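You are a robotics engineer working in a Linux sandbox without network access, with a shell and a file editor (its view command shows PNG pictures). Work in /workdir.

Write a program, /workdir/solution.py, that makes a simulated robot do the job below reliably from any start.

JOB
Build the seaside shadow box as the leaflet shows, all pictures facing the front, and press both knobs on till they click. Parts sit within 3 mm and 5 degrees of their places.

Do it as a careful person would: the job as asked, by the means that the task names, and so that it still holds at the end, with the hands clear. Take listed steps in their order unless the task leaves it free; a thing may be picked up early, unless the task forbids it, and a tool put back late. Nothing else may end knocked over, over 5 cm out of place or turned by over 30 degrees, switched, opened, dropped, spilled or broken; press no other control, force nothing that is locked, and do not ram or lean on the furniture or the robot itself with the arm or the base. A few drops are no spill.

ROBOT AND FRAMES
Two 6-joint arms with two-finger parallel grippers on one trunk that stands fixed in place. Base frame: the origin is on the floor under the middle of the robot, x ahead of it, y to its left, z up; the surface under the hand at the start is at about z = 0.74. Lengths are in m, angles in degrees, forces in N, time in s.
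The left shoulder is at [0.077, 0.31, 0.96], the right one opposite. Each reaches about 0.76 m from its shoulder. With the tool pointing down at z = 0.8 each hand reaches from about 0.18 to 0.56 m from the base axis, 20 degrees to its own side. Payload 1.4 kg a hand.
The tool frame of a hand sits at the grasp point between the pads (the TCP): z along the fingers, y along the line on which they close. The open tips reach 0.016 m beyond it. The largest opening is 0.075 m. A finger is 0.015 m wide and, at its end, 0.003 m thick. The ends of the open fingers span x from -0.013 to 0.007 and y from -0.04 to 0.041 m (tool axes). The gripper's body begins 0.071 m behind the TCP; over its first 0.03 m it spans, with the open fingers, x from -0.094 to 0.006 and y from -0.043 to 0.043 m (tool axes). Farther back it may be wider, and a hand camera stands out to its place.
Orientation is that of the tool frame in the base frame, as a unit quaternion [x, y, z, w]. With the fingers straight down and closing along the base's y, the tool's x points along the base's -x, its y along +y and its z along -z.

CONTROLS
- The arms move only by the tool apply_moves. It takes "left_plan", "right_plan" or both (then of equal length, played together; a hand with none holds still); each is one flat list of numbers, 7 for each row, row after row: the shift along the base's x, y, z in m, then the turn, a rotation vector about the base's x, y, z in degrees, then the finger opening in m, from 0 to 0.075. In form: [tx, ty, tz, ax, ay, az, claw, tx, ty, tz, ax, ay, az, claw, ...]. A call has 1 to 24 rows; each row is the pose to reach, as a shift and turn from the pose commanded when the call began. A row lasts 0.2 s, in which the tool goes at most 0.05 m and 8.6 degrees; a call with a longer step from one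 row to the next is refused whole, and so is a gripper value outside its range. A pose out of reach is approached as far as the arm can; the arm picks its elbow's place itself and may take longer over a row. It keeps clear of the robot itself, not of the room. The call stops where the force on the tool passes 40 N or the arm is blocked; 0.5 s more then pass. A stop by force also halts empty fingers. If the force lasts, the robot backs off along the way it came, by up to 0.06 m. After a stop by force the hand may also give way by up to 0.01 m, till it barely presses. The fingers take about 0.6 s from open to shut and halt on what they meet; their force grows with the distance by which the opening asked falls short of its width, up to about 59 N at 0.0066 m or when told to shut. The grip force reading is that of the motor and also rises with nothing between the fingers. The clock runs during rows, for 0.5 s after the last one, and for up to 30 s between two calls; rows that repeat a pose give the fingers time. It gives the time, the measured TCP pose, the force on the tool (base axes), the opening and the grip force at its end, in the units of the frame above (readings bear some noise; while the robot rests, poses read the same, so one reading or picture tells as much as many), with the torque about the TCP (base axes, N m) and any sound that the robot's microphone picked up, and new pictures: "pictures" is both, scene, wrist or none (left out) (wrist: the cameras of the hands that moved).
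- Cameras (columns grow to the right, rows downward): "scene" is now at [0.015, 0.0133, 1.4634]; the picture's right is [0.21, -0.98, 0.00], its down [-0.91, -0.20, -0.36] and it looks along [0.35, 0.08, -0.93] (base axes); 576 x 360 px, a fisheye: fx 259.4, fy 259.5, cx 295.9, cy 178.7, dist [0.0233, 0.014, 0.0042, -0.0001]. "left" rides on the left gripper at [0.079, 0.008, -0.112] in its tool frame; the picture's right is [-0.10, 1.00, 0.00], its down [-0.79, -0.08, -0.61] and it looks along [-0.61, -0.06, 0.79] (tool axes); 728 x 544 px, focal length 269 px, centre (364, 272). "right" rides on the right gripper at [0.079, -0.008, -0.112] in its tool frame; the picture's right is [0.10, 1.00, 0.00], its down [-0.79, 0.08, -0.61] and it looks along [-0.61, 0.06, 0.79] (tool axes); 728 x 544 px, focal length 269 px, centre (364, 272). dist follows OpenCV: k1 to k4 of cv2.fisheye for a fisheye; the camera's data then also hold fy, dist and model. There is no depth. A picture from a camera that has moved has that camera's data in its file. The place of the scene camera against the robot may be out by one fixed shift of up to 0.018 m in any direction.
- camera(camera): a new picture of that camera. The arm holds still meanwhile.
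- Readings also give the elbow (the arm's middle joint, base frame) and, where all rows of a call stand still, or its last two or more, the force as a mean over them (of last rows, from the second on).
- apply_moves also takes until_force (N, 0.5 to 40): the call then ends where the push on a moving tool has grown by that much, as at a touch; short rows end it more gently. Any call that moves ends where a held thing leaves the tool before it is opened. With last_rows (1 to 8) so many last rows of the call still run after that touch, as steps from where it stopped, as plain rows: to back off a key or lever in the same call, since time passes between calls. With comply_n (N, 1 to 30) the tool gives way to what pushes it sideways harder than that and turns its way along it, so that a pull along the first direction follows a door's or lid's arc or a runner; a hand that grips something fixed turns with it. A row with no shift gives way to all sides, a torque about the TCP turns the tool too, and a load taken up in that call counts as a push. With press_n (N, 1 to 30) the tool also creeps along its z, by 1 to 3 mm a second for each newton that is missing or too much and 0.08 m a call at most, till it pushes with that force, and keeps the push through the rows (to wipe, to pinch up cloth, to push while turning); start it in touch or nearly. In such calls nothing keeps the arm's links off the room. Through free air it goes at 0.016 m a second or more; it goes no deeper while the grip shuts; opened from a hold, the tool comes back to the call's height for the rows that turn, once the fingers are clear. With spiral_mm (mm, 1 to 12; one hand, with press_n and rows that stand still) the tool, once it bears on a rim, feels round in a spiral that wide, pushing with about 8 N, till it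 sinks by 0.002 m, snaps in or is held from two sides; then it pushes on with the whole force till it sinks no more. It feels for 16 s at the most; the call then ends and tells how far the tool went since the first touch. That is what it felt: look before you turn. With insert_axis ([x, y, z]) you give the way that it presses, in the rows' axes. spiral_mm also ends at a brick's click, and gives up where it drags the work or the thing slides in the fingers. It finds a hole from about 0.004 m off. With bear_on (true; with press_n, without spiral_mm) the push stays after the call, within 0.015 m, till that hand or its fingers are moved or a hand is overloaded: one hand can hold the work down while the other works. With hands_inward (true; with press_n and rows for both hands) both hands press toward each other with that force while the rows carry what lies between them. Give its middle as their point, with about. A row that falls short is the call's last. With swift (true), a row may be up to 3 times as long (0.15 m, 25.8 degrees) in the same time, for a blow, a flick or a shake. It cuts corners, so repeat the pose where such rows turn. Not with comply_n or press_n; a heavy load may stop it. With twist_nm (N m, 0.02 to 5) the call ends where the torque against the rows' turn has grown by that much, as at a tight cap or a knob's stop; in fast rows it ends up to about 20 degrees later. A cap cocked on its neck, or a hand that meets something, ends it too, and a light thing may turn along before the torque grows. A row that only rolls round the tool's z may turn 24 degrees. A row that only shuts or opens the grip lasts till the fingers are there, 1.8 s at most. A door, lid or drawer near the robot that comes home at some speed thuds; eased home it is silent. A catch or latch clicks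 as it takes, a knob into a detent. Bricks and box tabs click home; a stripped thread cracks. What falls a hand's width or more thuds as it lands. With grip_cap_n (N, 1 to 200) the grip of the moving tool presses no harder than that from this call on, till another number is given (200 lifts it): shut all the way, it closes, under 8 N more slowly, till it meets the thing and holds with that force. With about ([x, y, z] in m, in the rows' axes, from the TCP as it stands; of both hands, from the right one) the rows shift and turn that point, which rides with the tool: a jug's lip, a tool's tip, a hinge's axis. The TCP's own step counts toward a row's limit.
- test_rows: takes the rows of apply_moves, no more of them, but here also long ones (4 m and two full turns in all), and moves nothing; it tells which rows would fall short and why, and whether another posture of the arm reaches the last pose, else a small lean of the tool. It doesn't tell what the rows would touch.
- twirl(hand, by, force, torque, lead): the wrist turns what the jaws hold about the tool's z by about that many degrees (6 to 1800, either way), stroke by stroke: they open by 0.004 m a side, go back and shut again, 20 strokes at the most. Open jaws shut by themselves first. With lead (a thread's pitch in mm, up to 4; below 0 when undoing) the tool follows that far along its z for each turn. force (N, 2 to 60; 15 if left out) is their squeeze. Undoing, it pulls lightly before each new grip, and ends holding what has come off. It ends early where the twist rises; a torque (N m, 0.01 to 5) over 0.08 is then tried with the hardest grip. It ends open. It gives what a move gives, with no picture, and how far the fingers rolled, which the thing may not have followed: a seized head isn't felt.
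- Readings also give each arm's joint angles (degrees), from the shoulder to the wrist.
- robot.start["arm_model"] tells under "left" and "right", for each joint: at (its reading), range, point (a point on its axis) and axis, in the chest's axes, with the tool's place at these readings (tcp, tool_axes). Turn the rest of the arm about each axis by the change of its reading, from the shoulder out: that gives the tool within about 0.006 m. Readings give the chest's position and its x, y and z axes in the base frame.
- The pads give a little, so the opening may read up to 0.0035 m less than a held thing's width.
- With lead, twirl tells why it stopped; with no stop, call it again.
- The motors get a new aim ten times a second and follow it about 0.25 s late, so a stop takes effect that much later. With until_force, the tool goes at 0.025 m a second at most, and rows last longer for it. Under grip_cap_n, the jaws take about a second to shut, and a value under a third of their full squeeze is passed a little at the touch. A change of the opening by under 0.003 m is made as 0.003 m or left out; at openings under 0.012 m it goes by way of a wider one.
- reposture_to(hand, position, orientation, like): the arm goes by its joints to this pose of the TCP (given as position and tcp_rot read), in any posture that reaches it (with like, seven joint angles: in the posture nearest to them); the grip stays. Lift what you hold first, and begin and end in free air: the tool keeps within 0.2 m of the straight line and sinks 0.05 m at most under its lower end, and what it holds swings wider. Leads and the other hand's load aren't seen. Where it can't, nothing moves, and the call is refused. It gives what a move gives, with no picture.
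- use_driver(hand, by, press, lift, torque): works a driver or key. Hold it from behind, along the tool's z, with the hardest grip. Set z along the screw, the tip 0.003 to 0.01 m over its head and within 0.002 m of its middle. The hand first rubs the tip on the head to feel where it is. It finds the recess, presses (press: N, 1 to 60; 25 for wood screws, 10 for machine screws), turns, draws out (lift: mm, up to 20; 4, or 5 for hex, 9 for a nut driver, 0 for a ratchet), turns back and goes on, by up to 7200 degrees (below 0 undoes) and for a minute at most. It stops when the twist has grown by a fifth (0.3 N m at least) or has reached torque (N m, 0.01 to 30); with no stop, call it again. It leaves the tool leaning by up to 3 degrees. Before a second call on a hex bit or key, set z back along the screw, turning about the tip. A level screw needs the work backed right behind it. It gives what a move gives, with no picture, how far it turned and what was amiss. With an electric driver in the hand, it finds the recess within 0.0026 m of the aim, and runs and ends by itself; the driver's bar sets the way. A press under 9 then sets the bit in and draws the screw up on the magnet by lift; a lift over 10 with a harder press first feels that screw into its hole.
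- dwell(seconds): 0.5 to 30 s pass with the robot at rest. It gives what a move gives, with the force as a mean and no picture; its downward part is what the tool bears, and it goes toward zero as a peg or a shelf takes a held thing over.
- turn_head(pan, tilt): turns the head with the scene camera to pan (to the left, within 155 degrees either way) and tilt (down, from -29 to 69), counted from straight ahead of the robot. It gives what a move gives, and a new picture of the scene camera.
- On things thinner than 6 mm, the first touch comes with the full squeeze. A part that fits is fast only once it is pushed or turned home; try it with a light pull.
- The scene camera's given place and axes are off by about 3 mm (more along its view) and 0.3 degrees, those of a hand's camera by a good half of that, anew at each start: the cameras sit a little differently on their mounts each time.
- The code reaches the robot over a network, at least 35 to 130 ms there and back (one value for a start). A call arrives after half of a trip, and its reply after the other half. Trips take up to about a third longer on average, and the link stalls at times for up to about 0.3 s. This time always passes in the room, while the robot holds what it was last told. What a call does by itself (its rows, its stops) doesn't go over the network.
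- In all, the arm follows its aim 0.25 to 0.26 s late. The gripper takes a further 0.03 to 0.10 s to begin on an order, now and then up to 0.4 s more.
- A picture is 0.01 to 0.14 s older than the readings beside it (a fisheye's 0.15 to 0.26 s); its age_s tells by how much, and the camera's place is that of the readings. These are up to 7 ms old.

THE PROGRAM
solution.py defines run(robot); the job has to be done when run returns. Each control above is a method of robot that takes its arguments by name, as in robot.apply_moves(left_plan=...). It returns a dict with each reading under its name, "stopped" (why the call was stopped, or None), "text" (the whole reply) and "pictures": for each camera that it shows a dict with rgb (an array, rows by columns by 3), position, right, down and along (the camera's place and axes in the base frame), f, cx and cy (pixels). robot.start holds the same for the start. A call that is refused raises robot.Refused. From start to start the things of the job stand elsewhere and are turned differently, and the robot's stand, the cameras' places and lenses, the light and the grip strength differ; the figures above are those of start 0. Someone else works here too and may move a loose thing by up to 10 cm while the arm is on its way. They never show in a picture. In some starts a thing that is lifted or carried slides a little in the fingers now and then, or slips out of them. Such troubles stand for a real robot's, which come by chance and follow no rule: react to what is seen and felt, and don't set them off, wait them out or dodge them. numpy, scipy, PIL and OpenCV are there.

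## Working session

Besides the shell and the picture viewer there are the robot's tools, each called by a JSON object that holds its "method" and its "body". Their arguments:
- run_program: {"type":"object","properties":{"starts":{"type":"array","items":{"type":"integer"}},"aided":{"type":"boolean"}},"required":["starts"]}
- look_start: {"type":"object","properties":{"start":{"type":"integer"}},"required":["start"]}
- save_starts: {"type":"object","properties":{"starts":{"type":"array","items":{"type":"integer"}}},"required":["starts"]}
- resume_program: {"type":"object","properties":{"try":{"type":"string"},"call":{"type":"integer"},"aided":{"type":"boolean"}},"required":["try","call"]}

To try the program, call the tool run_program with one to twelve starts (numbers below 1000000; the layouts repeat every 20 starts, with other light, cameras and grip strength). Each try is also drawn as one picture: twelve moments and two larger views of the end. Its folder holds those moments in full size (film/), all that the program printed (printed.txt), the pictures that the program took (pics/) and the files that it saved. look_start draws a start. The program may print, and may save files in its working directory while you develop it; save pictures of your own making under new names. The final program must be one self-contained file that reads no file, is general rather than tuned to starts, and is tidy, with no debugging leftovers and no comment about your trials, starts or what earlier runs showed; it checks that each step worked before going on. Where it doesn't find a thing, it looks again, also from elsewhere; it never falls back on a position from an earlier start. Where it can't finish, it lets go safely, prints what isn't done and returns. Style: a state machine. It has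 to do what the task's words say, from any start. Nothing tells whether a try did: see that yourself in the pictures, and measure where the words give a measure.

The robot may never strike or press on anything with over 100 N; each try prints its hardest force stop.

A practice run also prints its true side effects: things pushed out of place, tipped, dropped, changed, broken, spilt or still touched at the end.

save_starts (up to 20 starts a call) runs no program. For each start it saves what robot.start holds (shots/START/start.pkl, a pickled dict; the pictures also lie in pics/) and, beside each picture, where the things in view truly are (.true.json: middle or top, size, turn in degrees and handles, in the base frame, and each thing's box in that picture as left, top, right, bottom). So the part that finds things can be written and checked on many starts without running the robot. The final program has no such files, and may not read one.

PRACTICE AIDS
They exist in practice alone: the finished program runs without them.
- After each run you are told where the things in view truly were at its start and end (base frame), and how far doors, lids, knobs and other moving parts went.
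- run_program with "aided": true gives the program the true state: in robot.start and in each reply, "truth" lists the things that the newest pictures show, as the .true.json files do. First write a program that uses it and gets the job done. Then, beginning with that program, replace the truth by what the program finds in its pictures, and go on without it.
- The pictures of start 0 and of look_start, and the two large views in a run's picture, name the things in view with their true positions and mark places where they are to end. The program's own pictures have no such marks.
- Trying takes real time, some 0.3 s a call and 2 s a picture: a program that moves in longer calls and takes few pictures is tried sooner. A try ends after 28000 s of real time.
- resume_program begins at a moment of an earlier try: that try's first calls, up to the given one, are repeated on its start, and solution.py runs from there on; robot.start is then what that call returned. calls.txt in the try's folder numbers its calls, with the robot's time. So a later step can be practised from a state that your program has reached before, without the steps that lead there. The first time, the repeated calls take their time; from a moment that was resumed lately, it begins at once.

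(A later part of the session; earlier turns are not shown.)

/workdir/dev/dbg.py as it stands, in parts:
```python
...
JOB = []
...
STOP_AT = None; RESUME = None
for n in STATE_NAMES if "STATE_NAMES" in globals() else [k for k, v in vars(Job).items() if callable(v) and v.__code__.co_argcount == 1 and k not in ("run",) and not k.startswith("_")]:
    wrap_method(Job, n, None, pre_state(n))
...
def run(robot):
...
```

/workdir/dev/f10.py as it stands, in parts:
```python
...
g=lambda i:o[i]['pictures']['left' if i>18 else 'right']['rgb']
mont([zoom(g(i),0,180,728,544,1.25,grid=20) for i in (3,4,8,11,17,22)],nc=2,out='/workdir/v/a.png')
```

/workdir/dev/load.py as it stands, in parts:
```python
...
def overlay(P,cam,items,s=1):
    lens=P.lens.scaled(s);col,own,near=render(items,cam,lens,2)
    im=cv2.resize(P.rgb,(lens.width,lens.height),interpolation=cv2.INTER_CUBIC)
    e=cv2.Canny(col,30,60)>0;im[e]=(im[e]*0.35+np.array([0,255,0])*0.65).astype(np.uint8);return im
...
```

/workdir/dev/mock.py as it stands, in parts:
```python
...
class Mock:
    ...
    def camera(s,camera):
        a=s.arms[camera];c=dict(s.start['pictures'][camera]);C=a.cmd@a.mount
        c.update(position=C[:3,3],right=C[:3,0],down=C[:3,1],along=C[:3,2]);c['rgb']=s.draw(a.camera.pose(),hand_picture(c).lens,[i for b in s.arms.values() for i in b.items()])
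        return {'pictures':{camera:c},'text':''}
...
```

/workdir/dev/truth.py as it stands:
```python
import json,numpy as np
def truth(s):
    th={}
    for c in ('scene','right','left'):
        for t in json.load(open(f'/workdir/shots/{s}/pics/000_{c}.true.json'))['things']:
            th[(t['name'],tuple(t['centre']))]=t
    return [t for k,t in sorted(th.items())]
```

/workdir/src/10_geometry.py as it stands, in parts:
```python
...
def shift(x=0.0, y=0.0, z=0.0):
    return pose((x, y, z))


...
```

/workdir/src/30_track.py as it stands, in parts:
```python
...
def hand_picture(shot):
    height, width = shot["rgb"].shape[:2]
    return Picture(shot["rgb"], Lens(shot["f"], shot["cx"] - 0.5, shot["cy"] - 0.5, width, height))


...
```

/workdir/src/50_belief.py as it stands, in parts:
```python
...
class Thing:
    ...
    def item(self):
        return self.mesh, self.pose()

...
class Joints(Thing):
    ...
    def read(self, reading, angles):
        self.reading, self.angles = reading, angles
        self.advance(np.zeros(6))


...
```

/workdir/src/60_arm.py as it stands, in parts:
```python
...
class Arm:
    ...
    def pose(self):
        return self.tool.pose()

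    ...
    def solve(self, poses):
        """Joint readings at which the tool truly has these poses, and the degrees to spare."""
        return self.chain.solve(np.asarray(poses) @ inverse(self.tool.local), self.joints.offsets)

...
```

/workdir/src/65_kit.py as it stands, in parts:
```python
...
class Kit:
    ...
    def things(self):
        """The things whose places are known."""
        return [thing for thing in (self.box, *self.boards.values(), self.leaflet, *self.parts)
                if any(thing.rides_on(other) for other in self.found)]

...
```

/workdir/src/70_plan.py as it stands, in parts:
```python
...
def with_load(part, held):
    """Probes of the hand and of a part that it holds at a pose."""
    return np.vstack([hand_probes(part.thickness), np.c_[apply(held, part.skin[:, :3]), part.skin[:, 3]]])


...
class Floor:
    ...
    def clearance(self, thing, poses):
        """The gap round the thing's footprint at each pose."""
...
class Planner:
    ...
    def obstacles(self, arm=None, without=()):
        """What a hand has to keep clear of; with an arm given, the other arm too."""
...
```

```bash
cd /workdir && cat src/70_plan.py; cat dev/mock.py dev/load.py
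```

```text
# ---------------------------------------------------------------------------
# Planning: grips, where the box should stand, and how to drag it there
# ---------------------------------------------------------------------------
ROBOT_AND_TABLE = (Mesh().block((100, 1200), (-900, 900), (640, TABLE_Z / MM), TABLE_COLOUR)
                   .block((-100, 155), (-490, 490), (700, 865), CHARCOAL).block((-60, 50), (-50, 50), (860, 1500), CHARCOAL)
                   .block((0, 120), (240, 360), (860, 1020), CHARCOAL).block((0, 120), (-360, -240), (860, 1020), CHARCOAL))
NEIGHBOURS = Mesh().block((190, 500), (-140, 200), (0, 110), WHITE)
PICK_GAP, RELEASE_GAP = 18 * MM, 8.5 * MM


def strain(clearance, spare, least=2.0):
    """The cost of a pose with so much clearance and so many degrees to spare; infinite if they are too few."""
    feasible = (np.asarray(clearance) > 1.5 * MM) & (spare > least)
    return np.where(feasible, 0.012 / np.maximum(clearance, MM) + 20 / np.maximum(spare, 1), np.inf)


def level_poses(x, y, yaw):
    """Poses on the table for arrays of places and headings."""
    x, y, yaw = np.broadcast_arrays(x, y, yaw)
    poses = np.zeros(x.shape + (4, 4))
    poses[..., :3, :3] = spins(np.array([0, 0, 1.0]), np.radians(yaw))
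    poses[..., 3] = np.stack([x, y, np.full(x.shape, TABLE_Z), np.ones(x.shape)], -1)
    return poses


def levelled(T):
    return level_poses(T[0, 3], T[1, 3], heading(T))


def with_load(part, held):
    """Probes of the hand and of a part that it holds at a pose."""
    return np.vstack([hand_probes(part.thickness), np.c_[apply(held, part.skin[:, :3]), part.skin[:, 3]]])


def way_in(part, tool, obstacles, held):
    """The clearance on the way down to a tool pose that seats a part, and the height at which that way starts."""
    probes, hand = with_load(part, held), hand_probes(part.thickness + RELEASE_GAP)
    height = part.entry + 0.014
    while height < 0.14 and obstacles.clearance(shift(z=height) @ tool, probes) < 0.011:
        height += 0.007
    return min(obstacles.clearance(shift(z=z) @ tool, hand) for z in np.arange(0, height, 0.02)), height


class Floor:
    """How far each place on the table is from the things that stand on it."""
    CELL, CORNER = 0.004, np.array([0.0, -0.9])

    def __init__(self, items, front):
        free = np.ones((450, 250), np.uint8)
        for mesh, T in items:
            corners = (apply(T, mesh.packed().corners)[:, :2] - self.CORNER) / self.CELL
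            cv2.fillConvexPoly(free, cv2.convexHull(np.rint(corners).astype(np.int32)), 0)
        free[:, :int(front / self.CELL)] = 0
        inside = cv2.distanceTransform(1 - free, cv2.DIST_L2, 5)
        self.field = (cv2.distanceTransform(free, cv2.DIST_L2, 5) - inside) * self.CELL

    def clearance(self, thing, poses):
        """The gap round the thing's footprint at each pose."""
        low, high = thing.mesh.packed().corners.min(0), thing.mesh.corners.max(0)
        ring = np.array(rectangle(low[0], high[0], low[1], high[1]))
        outline = np.vstack([np.linspace(a, b, 10, endpoint=False) for a, b in zip(ring, np.roll(ring, 1, 0))])
        points = outline @ np.swapaxes(poses[..., :2, :2], -1, -2) + poses[..., None, :2, 3]
        cells = np.clip(np.rint((points - self.CORNER) / self.CELL).astype(int), 0, (249, 449))
        return self.field[cells[..., 1], cells[..., 0]].min(-1)


class Planner:
    """Chooses poses that are within reach and clear of the room."""

    def __init__(self, kit, arms):
        self.kit, self.arms, self.seatings, self.homes = kit, arms, {}, {}

    def obstacles(self, arm=None, without=()):
        """What a hand has to keep clear of; with an arm given, the other arm too."""
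        items = [thing.item() for thing in self.kit.things() if thing not in without] + [(ROBOT_AND_TABLE, np.eye(4))]
        if self.homes:
            items.append((NEIGHBOURS, self.homes[self.kit.boards["right"]]))
        for other in self.arms.values():
            if arm is not None and other is not arm:
                items += other.items() + other.links()
        return Obstacles(items)

    def floor(self, mover):
        riders = self.kit.with_riders(mover)
        front = np.mean([apply(home, (0, -0.14, 0))[0] for home in self.homes.values()]) - 0.02
        return Floor([thing.item() for thing in self.kit.things() if thing not in riders], front * (mover is self.kit.box))

    def pick_options(self, part, move=np.eye(4), least=2.0):
        """For each grip, the cost of taking the part (moved, if a move is given), the grip to use, and the lift."""
        arm, obstacles, options = self.arms[part.side], self.obstacles(without=[part]), []
        hand = hand_probes(part.thickness + PICK_GAP)
        for grip, awkward in part.grips:
            lift = max(part.height - apply(grip, PINCH)[2], part.depth) + 0.016
            best = np.inf, grip, lift
            for turned in part.turns:
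                tools = [shift(z=z) @ part.pose() @ turned @ grip for z in (0, lift / 2, lift)]
                spare = arm.solve(move @ tools)[1].min()
                if spare > least:
                    cost = awkward + strain(min(obstacles.clearance(tool, hand) for tool in tools), spare)
                    best = min(best, (cost, turned @ grip, lift), key=lambda option: option[0])
            options.append(best)
        return options

    def seating(self, part):
        """For each grip and turn of the part: its number, the tool's poses in the box (down and up), and the clearance."""
        if part not in self.seatings:
            earlier = self.kit.parts[:self.kit.parts.index(part)]
            obstacles = Obstacles([(self.kit.box.mesh, np.eye(4))] + [(other.mesh, other.seat) for other in earlier])
            self.seatings[part] = []
            for (number, (grip, _)), turned in itertools.product(enumerate(part.grips), part.turns):
                tool = part.seat @ turned @ grip
                clearance, height = way_in(part, tool, obstacles, inverse(grip))
                if clearance > 1.5 * MM:
                    self.seatings[part].append((number, np.array([tool, shift(z=height) @ tool]), clearance))
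        return self.seatings[part]

    def build_costs(self, part, picks, boxes, least):
        """The cost of building the part in, for each grip (rows) and each pose of the box (columns)."""
        costs = np.full((len(picks), len(boxes)), np.inf)
        options = sorted(self.seating(part), key=lambda option: picks[option[0]] + 0.012 / option[2])
        for number, tools, clearance in options[:24]:
            if np.isfinite(picks[number]):
                spare = self.arms[part.side].solve(boxes[:, None] @ tools)[1].min(1)
                costs[number] = np.minimum(costs[number], picks[number] + strain(clearance, spare, least))
        return costs

    def seat_option(self, part, held):
        """The cost, the seat in the box and the height to start from, for a part held at a pose in the hand."""
        arm, obstacles, best = self.arms[part.side], self.obstacles(without=[part]), (np.inf, part.seat, 0)
        for turned in part.turns:
            tool = self.kit.box.pose() @ part.seat @ turned @ inverse(held)
            if arm.solve(tool)[1] > 1:
                clearance, height = way_in(part, tool, obstacles, held)
                cost = strain(clearance + MM, arm.solve([tool, shift(z=height) @ tool])[1].min(), 1)
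                best = min(best, (cost, part.seat @ turned, height), key=lambda option: option[0])
        return best

    def grip_for(self, part, options):
        """The best (grip, lift) with which the part can be both taken and built in as things stand, or None."""
        costs = self.build_costs(part, [option[0] for option in options], self.kit.box.pose()[None], 3)[:, 0]
        for number in np.argsort(costs)[:6]:
            _, grip, lift = options[number]
            if np.isfinite(costs[number]) and np.isfinite(self.seat_option(part, inverse(grip))[0]):
                return grip, lift
        return None

    def box_goal(self, parts, first_picks):
        """A pose of the box at which as many as can be of the next parts go in with ease, or None."""
        box, here = self.kit.box, self.kit.box.pose()
        grid = np.meshgrid(np.arange(0.24, 0.58, 0.02), np.arange(-0.3, 0.31, 0.02), np.arange(-180, 180, 15))
        boxes = level_poses(*(values.ravel() for values in grid))
        room = self.floor(box).clearance(box, boxes)
        behind = Floor([self.kit.leaflet.item()], 0).clearance(box, boxes)
        yaws = np.abs(wrap(grid[2].ravel() - heading(here)))
        total = 0.06 / np.clip(room, MM, 0.05) + yaws / 60 + 8 * np.linalg.norm(boxes[:, :3, 3] - here[:3, 3], axis=1)
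        alive, served = np.flatnonzero((room > 0.016) & (behind > 0.035)), 0
        for part in parts:
            picks = first_picks if not served else [option[0] for option in self.pick_options(part)]
            if np.isinf(min(picks)):
                picks = [3 * awkward for _, awkward in part.grips]
            for least in (6,) if served else (6, 4.5, 3.5):
                costs = self.build_costs(part, picks, boxes[alive], least).min(0)
                if np.isfinite(costs).any():
                    break
            else:
                break
            total[alive] += 0.4 * costs
            alive, served = alive[np.isfinite(costs)], served + 1
        return boxes[alive[total[alive].argmin()]] if served else None

    def board_goal(self, board, parts):
        """The pose, nearest to the present one, at which the parts on a board are in easy reach."""
        for pull in np.arange(0.02, 0.101, 0.01):
            goal = board.pose() @ shift(y=-pull)
            move = goal @ inverse(board.pose())
            if all(np.isfinite(min(option[0] for option in self.pick_options(part, move, 7))) for part in parts):
                break
        return goal

    def track(self, thing, goal):
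        """Level poses along which the thing slides to a goal with room around it."""
        start, floor = thing.pose(), self.floor(thing)
        a, b, arc = start[:2, 3], goal[:2, 3], wrap(heading(goal) - heading(start))
        offsets = np.stack(np.meshgrid(*[np.arange(-0.12, 0.121, 0.02)] * 2), -1).reshape(-1, 2)
        vias, shares, best = (a + b) / 2 + offsets, np.linspace(0, 3, 37), (np.inf, None)
        ends = floor.clearance(thing, np.array([start, goal]))
        needed = np.minimum(0.025, np.minimum(ends[0] + 0.015 * shares, ends[1] + 0.015 * shares[::-1]) - 0.004)
        pull = np.interp(shares, range(4), (0, 1, 1, 0))[:, None]
        places = np.where(shares[:, None] < 1.5, a, b) * (1 - pull) + vias[:, None] * pull
        for first, second in ((0.5, 0.5), (0.25, 0.75), (0, 1), (0, 0.5), (0.5, 1), (0, 0), (1, 1)):
            yaws = heading(start) + arc * np.interp(shares, range(4), (0, first, second, 1))
            poses = level_poses(places[..., 0], places[..., 1], yaws)
            costs = (np.linalg.norm(vias - a, axis=1) + np.linalg.norm(vias - b, axis=1) + 0.1 * np.hypot(*offsets.T)
                     + 20 * np.maximum(needed - floor.clearance(thing, poses), 0).max(1))
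            best = min(best, (costs.min(), poses[costs.argmin()]), key=lambda option: option[0])
        return best[1]

    def haul(self, thing, track):
        """How to drag a thing along as much of a track as can be: arm, grip, thickness, and number of poses."""
        riders = self.kit.with_riders(thing)
        holds = [(place, thickness, None, 0) for place, thickness in self.kit.handles[thing]]
        holds += [(part.local @ at(x, 0, 70), part.thickness, part, 4) for part in riders[1:]
                  if part.depth == HOLDER_DEPTH * MM for x in (0, 22, -22)]
        if self.kit.lid in riders and thing is self.kit.box:
            holds.append((self.kit.lid.local @ at(0, 0, 17), self.kit.lid.thickness, self.kit.lid, 8))
        room, best = self.obstacles(without=riders), (np.inf, None)
        for place, thickness, rider, extra in holds:
            own, hand = Obstacles([other.item() for other in riders if other is not rider]), hand_probes(thickness + PICK_GAP)
            for (grip, awkward), arm in itertools.product(grips_at(place, leans=(0, 20, -20)), self.arms.values()):
                angles, spare = arm.solve(track @ grip)
                spare = np.minimum.accumulate(np.minimum(spare, arm.solve(shift(z=0.035) @ track @ grip)[1]))
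                smooth = np.cumprod(np.abs(np.diff(angles, axis=0, prepend=angles[:1])).max(1) < 60) > 0
                count = int(((spare > 3) & smooth).sum())
                if count > 3 and 2 * (len(track) - count) < best[0]:
                    clearance = min([own.clearance(shift(z=z) @ thing.pose() @ grip, hand) for z in (0, 0.02)]
                                    + [room.clearance(T @ grip, hand) - 0.004 for T in track[:count:4]])
                    cost = 2 * (len(track) - count) + extra + awkward + strain(clearance, spare[count - 1])
                    best = min(best, (cost, (arm, grip, thickness, count)), key=lambda option: option[0])
        return best[1]

    def viewpoints(self, arm, point, distance, elevation, azimuths=None):
        """Tool poses from which the hand's camera sees a point beyond the fingertips, the best first."""
        if azimuths is None:
            azimuths = [np.degrees(np.arctan2(*(arm.chain.points[0] - point)[1::-1]))]
        obstacles, hand, found = self.obstacles(arm), hand_probes(arm.opening), []
        for azimuth, aside, higher, farther, roll in itertools.product(
                azimuths, (0, 20, -20, 40, -40), (0, 12, -12), (0, 0.05, 0.1), (0, 35, -35)):
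            camera = (shift(*point) @ turn("z", azimuth + aside) @ turn("y", -elevation - higher) @ shift(x=distance + farther)
                      @ pose(matrix=np.array([[0, 0, -1], [-1, 0, 0], [0, 1, 0.0]])) @ turn("z", roll) @ turn("x", -19))
            found.append((abs(aside) / 20 + abs(higher) / 15 + farther / 0.04 + abs(roll) / 60, camera @ inverse(arm.camera.local)))
        spare = arm.solve([tool for _, tool in found])[1]
        for (_, tool), enough in sorted(zip(found, spare > 5), key=lambda pair: pair[0][0]):
            if enough and obstacles.clearance(tool, hand) > 0.035:
                yield tool


"""Kinematic stand-in robot for catching plain errors: usage mock.py START"""
import sys,os;os.makedirs('/tmp/mock',exist_ok=True);os.chdir('/tmp/mock')
exec(open('/workdir/dev/pl.py').read().split("if __name__")[0])
exec(compile(open('/workdir/dev/dbg.py').read(),'dbg.py','exec'))
class Mock:
    Refused=RuntimeError
    def __init__(s,n):
        s.start=shot(n);s.kit,s.arms,_=setup(n);rng=np.random.default_rng(n);s.held={};s.rep=dict(s.start)
        for k,a in s.arms.items():
            a.note(s.start);a.joints.offsets=rng.normal(0,1,6)*[.3,.4,.4,2,2,3];a.joints.advance(np.zeros(6));a.cmd=a.joints.reading
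    def reply(s):
        r=dict(s.rep);r.update(stopped=None,text='',pictures={})
        for k,a in s.arms.items():
            q=a.joints.angles;r[k+'_position']=a.cmd[:3,3];r[k+'_tcp_rot']=Rotation.from_matrix(a.cmd[:3,:3]).as_quat();r[k+'_joint angles']=np.insert(q,2,0);r[k+'_width']=a.width
        return r
    def apply_moves(s,**k):
        for side,a in s.arms.items():
            if side+'_plan' not in k:continue
            P=np.reshape(k[side+'_plan'],(-1,7));assert len(P)<=24;d=np.diff(P,axis=0,prepend=P[:1]*0)
            assert np.linalg.norm(d[:,:3],axis=1).max()<0.05 and np.linalg.norm(d[:,3:6],axis=1).max()<8.6
            a.cmd=pose(a.cmd[:3,3]+P[-1,:3],rotation(np.radians(P[-1,3:6]))@a.cmd[:3,:3]);q,sp=a.chain.solve(a.cmd);a.joints.read(a.cmd,q)
            if sp<0:log('MOCK unreachable',sp)
            j=JOB[0];h=s.held.get(side)
            if P[-1,6]==0 and h is None:
                mover=STATES[-1]['state']=='drag';name=(j.mover if mover else j.todo[0]).name;t=[t for t in s.kit.things() if t.name==name][0]
                if 'knob' in name:t=min(s.kit.knobs,key=lambda t:gap(t.pose(),a.pose())[0])
                s.held[side]=(t,inverse(a.pose())@t.pose(),mover);a.width=a.opening_before-PICK_GAP
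            elif P[-1,6]>0:
                a.width=a.opening_before=P[-1,6]
                if h and not h[2]:h[0].parent=s.kit.box;h[0].local=j.seat
                s.held[side]=None
            elif h[2]:h[0].local=levelled(a.pose()@h[1])
            else:h[0].parent=a.tool;h[0].local=h[1]
        return s.reply()
    def draw(s,cam,lens,hands):
        im=render([t.item() for t in s.kit.things()]+hands,cam,lens)[0];return cv2.GaussianBlur(im,(0,0),0.5)
    def camera(s,camera):
        a=s.arms[camera];c=dict(s.start['pictures'][camera]);C=a.cmd@a.mount
        c.update(position=C[:3,3],right=C[:3,0],down=C[:3,1],along=C[:3,2]);c['rgb']=s.draw(a.camera.pose(),hand_picture(c).lens,[i for b in s.arms.values() for i in b.items()])
        return {'pictures':{camera:c},'text':''}
    def turn_head(s,pan,tilt):
        r=s.reply();c=dict(s.start['pictures']['scene']);P,C=overhead_picture(c);P.rgb=s.draw(shift(.005,-.008,.004)@C,P.lens,[]);globals()['overhead_picture']=lambda c:(Picture(P.rgb,P.lens),C)
        r['pictures']={'scene':c};return r
run(Mock(int(sys.argv[1])))
import sys,pickle,time,glob,os
sys.path.insert(0,'/workdir');sys.path.insert(0,'/workdir/dev')
for f in sorted(glob.glob('/workdir/src/*.py')): exec(compile(open(f).read(),f,'exec'))
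from mont import mont,zoom
from truth import truth
np.set_printoptions(precision=2,suppress=True,linewidth=200)
def overlay(P,cam,items,s=1):
    lens=P.lens.scaled(s);col,own,near=render(items,cam,lens,2)
    im=cv2.resize(P.rgb,(lens.width,lens.height),interpolation=cv2.INTER_CUBIC)
    e=cv2.Canny(col,30,60)>0;im[e]=(im[e]*0.35+np.array([0,255,0])*0.65).astype(np.uint8);return im
def shot(s): return pickle.load(open(f'/workdir/shots/{s}/start.pkl','rb'))
```

```bash
cd /workdir && cat src/80_job.py
```

```text
# ---------------------------------------------------------------------------
# The job, as a state machine: each state does one step and returns the next
# ---------------------------------------------------------------------------
class Lost(Trouble):
    """A thing is not where it was thought to be."""


class Job:
    def __init__(self, robot):
        self.robot, self.belief = robot, Belief()
        self.arms = {side: Arm(robot, self.belief, side) for side in ("left", "right")}
        self.head = self.belief.add(Thing("head camera", None, None, np.eye(4)), sigmas(10, 0.3))
        self.kit = Kit(self.belief)
        self.plan = Planner(self.kit, self.arms)
        self.todo, self.gaze, self.troubles = list(self.kit.parts), None, 0
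        self.grip = self.lift = self.seat = self.hover = self.goal = self.mover = None

    def run(self):
        state = self.survey
        while state is not None:
            try:
                state = state()
            except Trouble as trouble:
                print(f"Trouble: {trouble}")
                self.troubles += 1
                state = self.recover if self.troubles < 12 else None

    # --- Looking -----------------------------------------------------------

    def look(self, arm, *main):
        """Takes a picture with a hand's camera and fits the belief to it. Gives the view and each thing's Match."""
        shot = self.robot.camera(camera=arm.side)["pictures"][arm.side]
        arm.joints.read(camera_pose(shot) @ inverse(arm.mount), arm.joints.angles)
        view = View(self.belief, hand_picture(shot), arm.camera, list(self.arms.values()))
        return view, self.study(view, main)

    def study(self, view, main):
        rest = [thing for thing in self.kit.things() if thing not in main and thing is not self.kit.leaflet]
        return view.study([*main, *rest], [self.kit.leaflet])

    def sight(self, arm, thing, *also):
        """Looks at a thing, and searches the picture for it if it is not where it was."""
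        view, matches = self.look(arm, thing, *also)
        if not matches[thing].seen:
            if not self.kit.seek(view, thing, thing.pose()[:3, 3], 0.12):
                raise Lost(f"the {thing.name} is not in sight")
            matches = self.study(view, (thing, *also))
        return matches

    def overview(self, pan=0, tilt=58):
        """The scene camera's view, with both arms out of its way."""
        for arm in self.arms.values():
            self.park(arm)
        picture, place = overhead_picture(self.robot.turn_head(pan=pan, tilt=tilt)["pictures"]["scene"])
        if self.gaze != (pan, tilt):
            self.gaze = pan, tilt
            self.belief.put(self.head, None, place, sigmas(10, 0.3))
        return View(self.belief, picture, self.head, [])

    # --- Moving ------------------------------------------------------------

    def load(self, arm):
        return next((part for part in self.kit.parts if part.parent is arm.tool), None)

    def travel(self, arm, goal, opening=None):
        part = self.load(arm)
        probes = with_load(part, part.local) if part else hand_probes(max(arm.opening, opening or 0))
        path = arm.route(goal, self.plan.obstacles(arm, [part]), probes)
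        if path is None:
            raise Trouble(f"no clear way for the {arm.side} hand")
        arm.drive(path, opening=opening, rest=2)

    def park(self, arm):
        outward = 1 if arm.side == "left" else -1
        goal = shift(0.186, 0.48 * outward, 0.99) @ turn("z", 55 * outward) @ DOWN
        if gap(arm.pose(), goal)[0] > 0.04:
            self.travel(arm, goal)

    def make_way(self, arm):
        for other in self.arms.values():
            if other is not arm:
                self.park(other)

    def watch(self, arm, point, distance, elevation, azimuths=None):
        """Brings a hand's camera to where it sees a point."""
        for goal in itertools.islice(self.plan.viewpoints(arm, point, distance, elevation, azimuths), 6):
            if arm.route(goal, self.plan.obstacles(arm), hand_probes(arm.opening)):
                self.travel(arm, goal)
                return True
        return False

    def take_hold(self, arm, anchor, thing, grip, lift, thickness):
        """Closes the hand on a thing at a grip in its frame. Gives False if the thing has moved away meanwhile."""
        self.make_way(arm)
        aimed = thing.pose() @ grip
        self.travel(arm, shift(z=lift) @ aimed, thickness + PICK_GAP)
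        self.sight(arm, anchor, *[thing] * (thing is not anchor))
        if np.greater(gap(thing.pose() @ grip, aimed), (0.012, 8)).any():
            return False
        arm.settle(shift(z=lift) @ thing.pose() @ grip, PINCH, 2 * MM, 6 * MM, 1.5, 3)
        arm.glide([shift(z=0.002) @ thing.pose() @ grip], pace=0.006)
        aimed = thing.pose() @ grip
        self.sight(arm, anchor, *[thing] * (thing is not anchor))
        if np.greater(gap(thing.pose() @ grip, aimed), (0.006, 6)).any():
            arm.rise(lift)
            return False
        arm.settle(thing.pose() @ grip, PINCH, 0.7 * MM, 1.8 * MM, 0.5)
        before = arm.pose()
        arm.jaws(0.0)
        if not thickness - 3.6 * MM < arm.width < thickness + 1.5 * MM:
            width = arm.width
            arm.jaws(thickness + PICK_GAP)
            arm.rise(lift)
            raise Trouble(f"the fingers closed to {width / MM:.1f} mm on the {thing.name}")
        move, turned = arm.error(before, PINCH)
        arm.correct(-move * (1, 1, 0), -turned * (0, 0, 1), PINCH)
        return True

    # --- States ------------------------------------------------------------

    def survey(self):
        """Finds everything with the scene camera, turning the head if something stays hidden."""
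        kit, (left, right) = self.kit, self.kit.boards.values()
        for gaze in ((0, 58), (15, 62), (-15, 62), (0, 48)):
            view = self.overview(*gaze)
            for board, y in ((left, 0.25), (right, -0.33)):
                if board not in kit.found:
                    kit.seek(view, board, np.array([0.41, y, TABLE_Z]), 0.2)
            if left in kit.found and right in kit.found:
                middle, tray = (left.pose()[:3, 3] + right.pose()[:3, 3]) / 2, right.pose()[:3, 3]
                places = {kit.box: middle, kit.leaflet: middle + (0.2, 0, 0), kit.lid: tray, **dict.fromkeys(kit.knobs, tray)}
                if all([thing in kit.found or kit.seek(view, thing, place, 0.3 if thing in kit.knobs else 0.17)
                        for thing, place in places.items()]):
                    return self.calibrate
        raise Trouble("not all of the kit is in sight")

    def calibrate(self):
        """Each hand looks at the box and at its board, which tells how its joints are off."""
        self.plan.homes = {board: board.pose() for board in self.kit.boards.values()}
        for arm in reversed(self.arms.values()):
            self.make_way(arm)
            for thing in (self.kit.boards[arm.side], self.kit.box):
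                self.watch(arm, thing.pose()[:3, 3] + (0, 0, 0.03), 0.32, 65)
                self.sight(arm, thing)
        self.plan.homes = {board: board.pose() for board in self.kit.boards.values()}
        return self.choose

    def choose(self):
        """Decides whether the next part can be taken, or the box or its board has to be moved first."""
        if not self.todo:
            return self.finish
        part = self.todo[0]
        options = self.plan.pick_options(part)
        costs = [option[0] for option in options]
        if np.isinf(min(costs)):
            if part.parent is not part.board or part.board is None:
                raise Trouble(f"the {part.name} cannot be reached")
            self.mover = part.board
            self.goal = self.plan.board_goal(part.board, [other for other in self.todo if other.parent is part.board])
            return self.drag
        choice = self.plan.grip_for(part, options)
        if choice is None:
            self.mover, self.goal = self.kit.box, self.plan.box_goal(self.todo, costs)
            if self.goal is None:
                raise Trouble(f"there is no place for the box at which the {part.name} goes in")
            return self.drag
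        self.grip, self.lift = choice
        return self.pick

    def drag(self):
        """Slides the box or a board over the table toward its goal."""
        thing, belief = self.mover, self.belief
        for part in (self.kit.lid, *self.kit.knobs):
            if part.parent is None and thing is not self.kit.box and np.abs(apply(inverse(thing.pose()), part.pose()[:3, 3])[:2]).max() < 0.14:
                belief.attach(part, thing)
        haul = self.plan.haul(thing, self.plan.track(thing, self.goal))
        if haul is None:
            raise Trouble(f"the {thing.name} cannot be gripped")
        arm, grip, thickness, count = haul
        if self.take_hold(arm, thing, thing, grip, 0.035, thickness):
            track, held = self.plan.track(thing, self.goal)[:count], inverse(thing.pose()) @ arm.pose()
            for stretch in (*np.array_split(track, 2), track[-1:]):
                if np.greater(gap(thing.pose(), stretch[-1]), (0.006, 3)).any():
                    arm.glide([shift(z=-2 * MM) @ T @ held for T in stretch], pace=0.008, rest=2)
                    belief.put(thing, None, levelled(arm.pose() @ inverse(held)), sigmas((6, 6, 1), (1, 1, 4)))
                    self.sight(arm, thing)
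                    held = shift(z=held[2, 3] - (inverse(thing.pose()) @ arm.pose())[2, 3]) @ inverse(levelled(thing.pose())) @ arm.pose()
            arm.jaws(thickness + PICK_GAP)
            arm.rise(0.035)
            belief.put(thing, None, levelled(thing.pose()), flat(4, 3))
            self.sight(arm, thing)
        return self.choose

    def pick(self):
        """Takes the next part and lifts it clear."""
        part, belief = self.todo[0], self.belief
        arm, standing = self.arms[part.side], part.board is not None and part.parent is part.board
        if not self.take_hold(arm, part.board if standing else part, part, self.grip, self.lift, part.thickness):
            return self.choose
        belief.attach(part, arm.tool)
        pinch = inverse(part.local) @ shift(*PINCH)
        belief.loosen(part, sigmas((0.3, 3, 0.3), (3, 0.5, 3)), pinch)
        ideal = inverse(self.grip)
        rows = np.zeros((6, len(belief.spread)))
        rows[:, part.span] = adjoint(inverse(pinch))
        surprise = step_of(shift(*-PINCH) @ ideal @ inverse(part.local) @ shift(*PINCH))
        belief.tell(rows[1::2], surprise[1::2], sigmas(0.15, (1.0, 0, 0.2))[1::2] if part not in self.kit.knobs else sigmas(0.15, (2.0, 0, 3))[1::2])
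        arm.rise(part.depth + 0.010, pace=0.004)
        if standing:
            belief.loosen(part.board, flat(1, 0.5))
        self.check_load(arm, part.board if standing else part)
        return self.carry

    def check_load(self, arm, thing):
        part = self.load(arm)
        if arm.width < part.thickness - 3.6 * MM:
            raise Trouble(f"the {part.name} slipped out of the fingers")
        self.sight(arm, thing, *[part] * (thing is not part))

    def aim(self, part, height):
        """The tool's pose that holds the part that high above its seat."""
        return shift(z=height) @ self.kit.box.pose() @ self.seat @ inverse(part.local)

    def carry(self):
        """Brings the part above its seat."""
        part, box = self.todo[0], self.kit.box
        arm = self.arms[part.side]
        cost, self.seat, self.hover = self.plan.seat_option(part, part.local)
        if np.isinf(cost):
            raise Trouble(f"the {part.name} cannot be brought to its seat")
        aimed = self.aim(part, self.hover + 0.004)
        self.travel(arm, aimed)
        self.check_load(arm, box)
        if np.greater(gap(self.aim(part, self.hover + 0.004), aimed), (0.012, 6)).any():
            return self.carry
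        return self.insert

    def insert(self):
        """Lines the part up just above its socket, grooves or pins, and lowers it home."""
        part, box = self.todo[0], self.kit.box
        arm, near = self.arms[part.side], part.entry + 0.006
        width = np.ptp(part.skin[:, 0])
        degrees = np.clip(np.degrees(0.8 * MM / width), 0.25, 1.0)
        arm.settle(self.aim(part, self.hover), part.local[:3, 3], 1.0 * MM, 5 * MM, 2 * degrees, 4)
        for _ in range(5):
            arm.glide([self.aim(part, near)], pace=0.005)
            for _ in range(2):
                arm.settle(self.aim(part, near), part.local[:3, 3], 0.8 * MM, 2.5 * MM, 1.5 * degrees, 4)
                aimed = self.aim(part, near)
                self.check_load(arm, box)
                if gap(aimed, self.aim(part, near))[0] < 1.5 * MM:
                    break
            arm.settle(self.aim(part, near), part.local[:3, 3], 0.4 * MM, 2.5 * MM, degrees)
            if self.lower(arm, part):
                return self.press if part in self.kit.knobs else self.release
            arm.glide([self.aim(part, near + 0.006)], pace=0.005)
        raise Trouble(f"the {part.name} does not go in")

    def height(self, part):
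        return (part.pose() - self.kit.box.pose() @ self.seat)[2, 3]

    def lower(self, arm, part):
        """Lowers the part in stages, keeping it in line. Tells whether it got down to its seat."""
        foot, stage = part.local[:3, 3], self.height(part)
        while stage > 0:
            drop = 0.018 if stage > part.entry else 0.025
            drop, stage = (drop, stage - drop) if stage - drop > 0.004 else (stage + 0.003, 0)
            move, turned = arm.error(self.aim(part, 0), foot)
            gain = 0.0 if self.height(part) > part.entry else 0.6
            arm.correct(gain * move * (1, 1, 0) - (0, 0, drop), gain * turned, foot, pace=0.005)
            if self.height(part) > stage + 0.008:
                break
        self.belief.loosen(self.kit.box, flat(1, 0.5))
        self.belief.loosen(part, sigmas((0.3, 0.1, 0.3), (0.7, 0.7, 0.2)), inverse(part.local) @ shift(*PINCH))
        self.check_load(arm, self.kit.box)
        return self.height(part) < 0.004

    def press(self):
        """Presses a knob on until it clicks."""
        part = self.todo[0]
        arm = self.arms[part.side]
        for newtons in (8, 16, 24, 32):
            arm.push(newtons, part.local[:3, 3])
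            if "click" in arm.reply["text"]:
                break
        arm.push(1, part.local[:3, 3])
        return self.release

    def release(self):
        """Lets go, draws back, and checks that the part sits in its place."""
        part, box = self.todo[0], self.kit.box
        arm = self.arms[part.side]
        arm.jaws(part.thickness + RELEASE_GAP)
        self.belief.put(part, box, self.seat, sigmas(1.0, 1.5))
        self.belief.loosen(box, flat(1, 0.5))
        arm.rise(max(self.lift, self.hover if part.entry < 0.02 else 0), pace=0.006)
        matches = self.sight(arm, box, part)
        distance, angle = gap(part.local, self.seat)
        if matches[part].missing or distance > 3 * MM or angle > 5:
            raise Trouble(f"the {part.name} does not sit in its place")
        self.belief.put(part, box, self.seat, IN_SLOT)
        self.todo.pop(0)
        return self.choose

    def finish(self):
        for arm in self.arms.values():
            self.park(arm)

    def recover(self):
        return None


def run(robot):
    Job(robot).run()
```

View /workdir/start0/pics/000_scene.png

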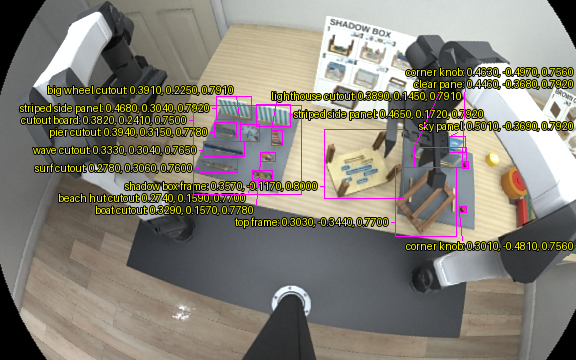

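```bash
cd /workdir && python3 - <<'E'
s=open('dev/dbg.py').read()
a=s.index('for n in STATE_NAMES if');b=s.index('\n',a)
s=s[:a]+'for n in [n for n in "survey calibrate choose drag pick carry insert press release inspect tidy finish recover".split() if hasattr(Job, n)]:'+s[b:]
open('dev/dbg.py','w').write(s)
E
time python3 dev/mock.py 0; cut -c1-220 /tmp/mock/log.txt | head -70; tail -20 /tmp/mock/log.txt | cut -c1-220
```

```text
Trouble: no clear way for the left hand
left: 14 real 6 s
   0    0 STATE survey surf 
   1    0   travel left (0.186 0.480 0.990) (-0.3 0.7 -1.9)(-0.5 0.7 -0.4) q (-55 -3 104 77 90 0) off (0.0 0.0 0.0 0.0 0.0 0.0) w75.0
   3    0   travel right (0.186 -0.480 0.990) (1.7 0.7 -1.9)(0.9 0.2 -0.1) q (-55 -3 104 77 90 -0) off (0.0 0.0 0.0 0.0 0.0 0.0) w75.0
   4    1   seek cutout board True (0.376 0.250 0.740) -91 
   4    2   seek panel board True (0.382 -0.387 0.740) -91 
   4    2   seek box True (0.354 -0.105 0.740) 119 
   4    3   seek leaflet False (0.000 0.000 0.000) 0 
   4    3   seek top frame True (0.300 -0.331 0.759) -39 
   4    3   seek front knob True (0.296 -0.472 0.747) 0 
   4    3   seek back knob True (0.461 -0.488 0.747) 0 
   5    3   seek leaflet True (0.557 -0.071 0.740) -90 
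   5    3 STATE calibrate surf 
   6    3   travel right (0.340 -0.375 0.957) (-2.2 -1.4 3.0)(-0.5 -0.3 0.1) q (-16 9 101 65 90 5) off (0.0 0.0 0.0 0.0 0.0 0.0) w75.0
   7    4   look#0 panel board 500:1.00 d23.4 (13.4 -20.1 -0.2)(-2.7 -0.7 -0.4)  
   8    4   travel right (0.318 -0.135 0.957) (-0.8 0.7 2.9)(0.7 -0.7 -0.3) q (31 13 96 69 92 4) off (0.8 -0.2 0.3 -2.4 -1.4 0.6) w75.0
   9    4   look#1 box 500:1.00 d3.0 (-2.5 4.9 0.3)(0.1 -0.2 -0.0)  
  11    4   travel right (0.186 -0.480 0.990) (2.5 -2.0 -2.1)(0.2 0.5 -0.1) q (-56 -3 105 80 91 -1) off (0.7 0.1 -0.0 -2.6 -1.4 0.3) w75.0
  12    4   travel left (0.336 0.254 0.957) (-1.7 0.4 2.9)(-0.3 -0.4 -0.1) q (9 6 103 65 90 5) off (0.0 0.0 0.0 0.0 0.0 0.0) w75.0
  13    5   look#2 cutout board 500:1.00 d25.8 (-2.5 7.3 0.7)(0.6 1.1 -1.3)  
  15    5   travel left (0.309 -0.087 0.954) (0.5 0.2 4.9)(-1.0 0.1 0.4) q (64 51 38 83 104 -20) off (-0.4 -0.2 0.3 0.4 -1.0 0.7) w75.0
  16    5   look#3 box 500:1.00 d3.4 (-0.9 -3.7 0.8)(-0.1 -0.2 0.1)  
  16    5 STATE pick surf x36 lean-15 yaw-0
  18    5   travel left (0.277 0.269 0.804) (3.1 -2.4 3.2)(-0.3 -0.6 -0.4) q (8 5 143 34 106 96) off (-0.0 -0.1 0.2 0.4 -1.0 1.0) w22.0
  19    6   look#4 cutout board 500:1.00 d5.9 (1.3 0.1 -0.3)(-0.1 0.1 -0.2)  | surf 340:1.00 d4.4 (1.0 0.3 -0.0)(-0.1 0.1 -0.1)  
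  20    6   settle True 1 (3.6 -3.5 3.2)(-0.2 -0.5 -0.5) -> (0.4 -0.4 3.1)(-0.1 -0.2 -0.1)
  21    6   glide (3.3 -0.1 3.3)(-0.1 -0.8 0.1) w22.0 F(-0.1 -0.7 -0.1) T(0.00 -0.03 -0.02)
  22    6   look#5 cutout board 500:1.00 d1.9 (0.1 0.0 0.0)(-0.0 0.0 -0.0)  | surf 330:1.00 d1.2 (0.1 0.0 0.0)(0.0 0.0 0.0)  
  23    6   settle True 1 (3.6 -0.2 1.3)(-0.1 -0.8 0.1) -> (0.4 -0.0 1.3)(-0.0 -0.3 0.0)
  24    6   jaws 4.0 (0.0 0.0 0.0)(0.0 0.0 0.0) F(-0.1 -0.7 -0.1) T(0.00 -0.03 -0.02)
  26    6   glide (-2.9 0.5 -3.4)(0.1 0.8 0.0) w4.0 F(-0.1 -0.7 -0.1) T(0.00 -0.03 -0.02)
  27    6   look#6 cutout board 500:1.00 d2.6 (0.0 -0.0 -0.0)(-0.0 0.0 -0.0)  | surf 80:0.14 d1.7 (-0.0 -0.0 -0.0)(-0.0 0.0 0.0)  
  27    6 STATE carry surf in hand (-0.3 0.0 -1.2)(0.0 0.0 -0.0)
  27    6 TROUBLE no clear way for the left hand
  27    6 STATE recover surf 
  27    6 END todo ['surf', 'beach huts', 'boat', 'wave', 'pier', 'lighthouse', 'big wheel', 'left side panel', 'right side panel', 'sky', 'pane', 'top frame', 'front knob', 'back knob']
   9    4   look#1 box 500:1.00 d3.0 (-2.5 4.9 0.3)(0.1 -0.2 -0.0)  
  11    4   travel right (0.186 -0.480 0.990) (2.5 -2.0 -2.1)(0.2 0.5 -0.1) q (-56 -3 105 80 91 -1) off (0.7 0.1 -0.0 -2.6 -1.4 0.3) w75.0
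  12    4   travel left (0.336 0.254 0.957) (-1.7 0.4 2.9)(-0.3 -0.4 -0.1) q (9 6 103 65 90 5) off (0.0 0.0 0.0 0.0 0.0 0.0) w75.0
  13    5   look#2 cutout board 500:1.00 d25.8 (-2.5 7.3 0.7)(0.6 1.1 -1.3)  
  15    5   travel left (0.309 -0.087 0.954) (0.5 0.2 4.9)(-1.0 0.1 0.4) q (64 51 38 83 104 -20) off (-0.4 -0.2 0.3 0.4 -1.0 0.7) w75.0
  16    5   look#3 box 500:1.00 d3.4 (-0.9 -3.7 0.8)(-0.1 -0.2 0.1)  
  16    5 STATE pick surf x36 lean-15 yaw-0
  18    5   travel left (0.277 0.269 0.804) (3.1 -2.4 3.2)(-0.3 -0.6 -0.4) q (8 5 143 34 106 96) off (-0.0 -0.1 0.2 0.4 -1.0 1.0) w22.0
  19    6   look#4 cutout board 500:1.00 d5.9 (1.3 0.1 -0.3)(-0.1 0.1 -0.2)  | surf 340:1.00 d4.4 (1.0 0.3 -0.0)(-0.1 0.1 -0.1)  
  20    6   settle True 1 (3.6 -3.5 3.2)(-0.2 -0.5 -0.5) -> (0.4 -0.4 3.1)(-0.1 -0.2 -0.1)
  21    6   glide (3.3 -0.1 3.3)(-0.1 -0.8 0.1) w22.0 F(-0.1 -0.7 -0.1) T(0.00 -0.03 -0.02)
  22    6   look#5 cutout board 500:1.00 d1.9 (0.1 0.0 0.0)(-0.0 0.0 -0.0)  | surf 330:1.00 d1.2 (0.1 0.0 0.0)(0.0 0.0 0.0)  
  23    6   settle True 1 (3.6 -0.2 1.3)(-0.1 -0.8 0.1) -> (0.4 -0.0 1.3)(-0.0 -0.3 0.0)
  24    6   jaws 4.0 (0.0 0.0 0.0)(0.0 0.0 0.0) F(-0.1 -0.7 -0.1) T(0.00 -0.03 -0.02)
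  26    6   glide (-2.9 0.5 -3.4)(0.1 0.8 0.0) w4.0 F(-0.1 -0.7 -0.1) T(0.00 -0.03 -0.02)
  27    6   look#6 cutout board 500:1.00 d2.6 (0.0 -0.0 -0.0)(-0.0 0.0 -0.0)  | surf 80:0.14 d1.7 (-0.0 -0.0 -0.0)(-0.0 0.0 0.0)  
  27    6 STATE carry surf in hand (-0.3 0.0 -1.2)(0.0 0.0 -0.0)
  27    6 TROUBLE no clear way for the left hand
  27    6 STATE recover surf 
  27    6 END todo ['surf', 'beach huts', 'boat', 'wave', 'pier', 'lighthouse', 'big wheel', 'left side panel', 'right side panel', 'sky', 'pane', 'top frame', 'front knob', 'back knob']
real	0m6.311s
user	0m9.490s
sys	0m0.072s
```

```bash
cd /workdir && cat > dev/m2.py <<'E'
import sys
src=open('/workdir/dev/mock.py').read().replace('run(Mock(int(sys.argv[1])))','')
exec(src)
M=Mock(int(sys.argv[1]));run(M)
j=JOB[0];part=j.todo[0];arm=j.arms[part.side]
goal=j.aim(part,j.hover+.004);ob=j.plan.obstacles(arm,[part]);pr=with_load(part,part.local)
print(j.hover,ob.clearance(arm.pose(),pr),ob.clearance(goal,pr),arm.solve(goal),arm.joints.angles)
for z in (0,.01,.02,.03,.06,.1,.15):print(z,ob.clearance(shift(z=z)@arm.pose(),pr),ob.clearance(shift(z=z)@goal,pr),arm.solve(shift(z=z)@goal)[1],arm.solve(shift(z=z)@arm.pose())[1])
c=M.camera('left')['pictures']['left'];P=hand_picture(c)
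cv2.imwrite('/workdir/v/a.png',overlay(P,arm.camera.pose(),[t.item() for t in j.kit.things()],1.5)[...,::-1])
E
python3 dev/m2.py 0
```

```text
Trouble: no clear way for the left hand
left: 14 real 6 s
0.022600000000000002 0.013305557474700445 0.011311446247962475 (array([ 49.7,  49.4,  73.6,  41.7,  88.2, -12.1]), np.float64(46.30074352101332)) [  8.5   5.9 143.4  31.7 106.   95.7]
0 0.013305557474700445 0.011311446247962475 46.30074352101332 22.32055513887758
0.01 0.023305557455393342 0.011310595778648064 44.56909585273962 22.320555138877523
0.02 0.033305557436086236 0.01130974530987737 42.79290055021306 22.32055513887758
0.03 0.04 0.011308894841650593 40.97105467395565 22.32055513887758
0.06 0.04 0.01240336239762659 35.21197314702397 22.32055513887758
0.1 0.04 0.035217168630795256 26.34473572208621 22.320555138877523
0.15 0.04 0.04 10.306746572752045 16.892042328875334
```

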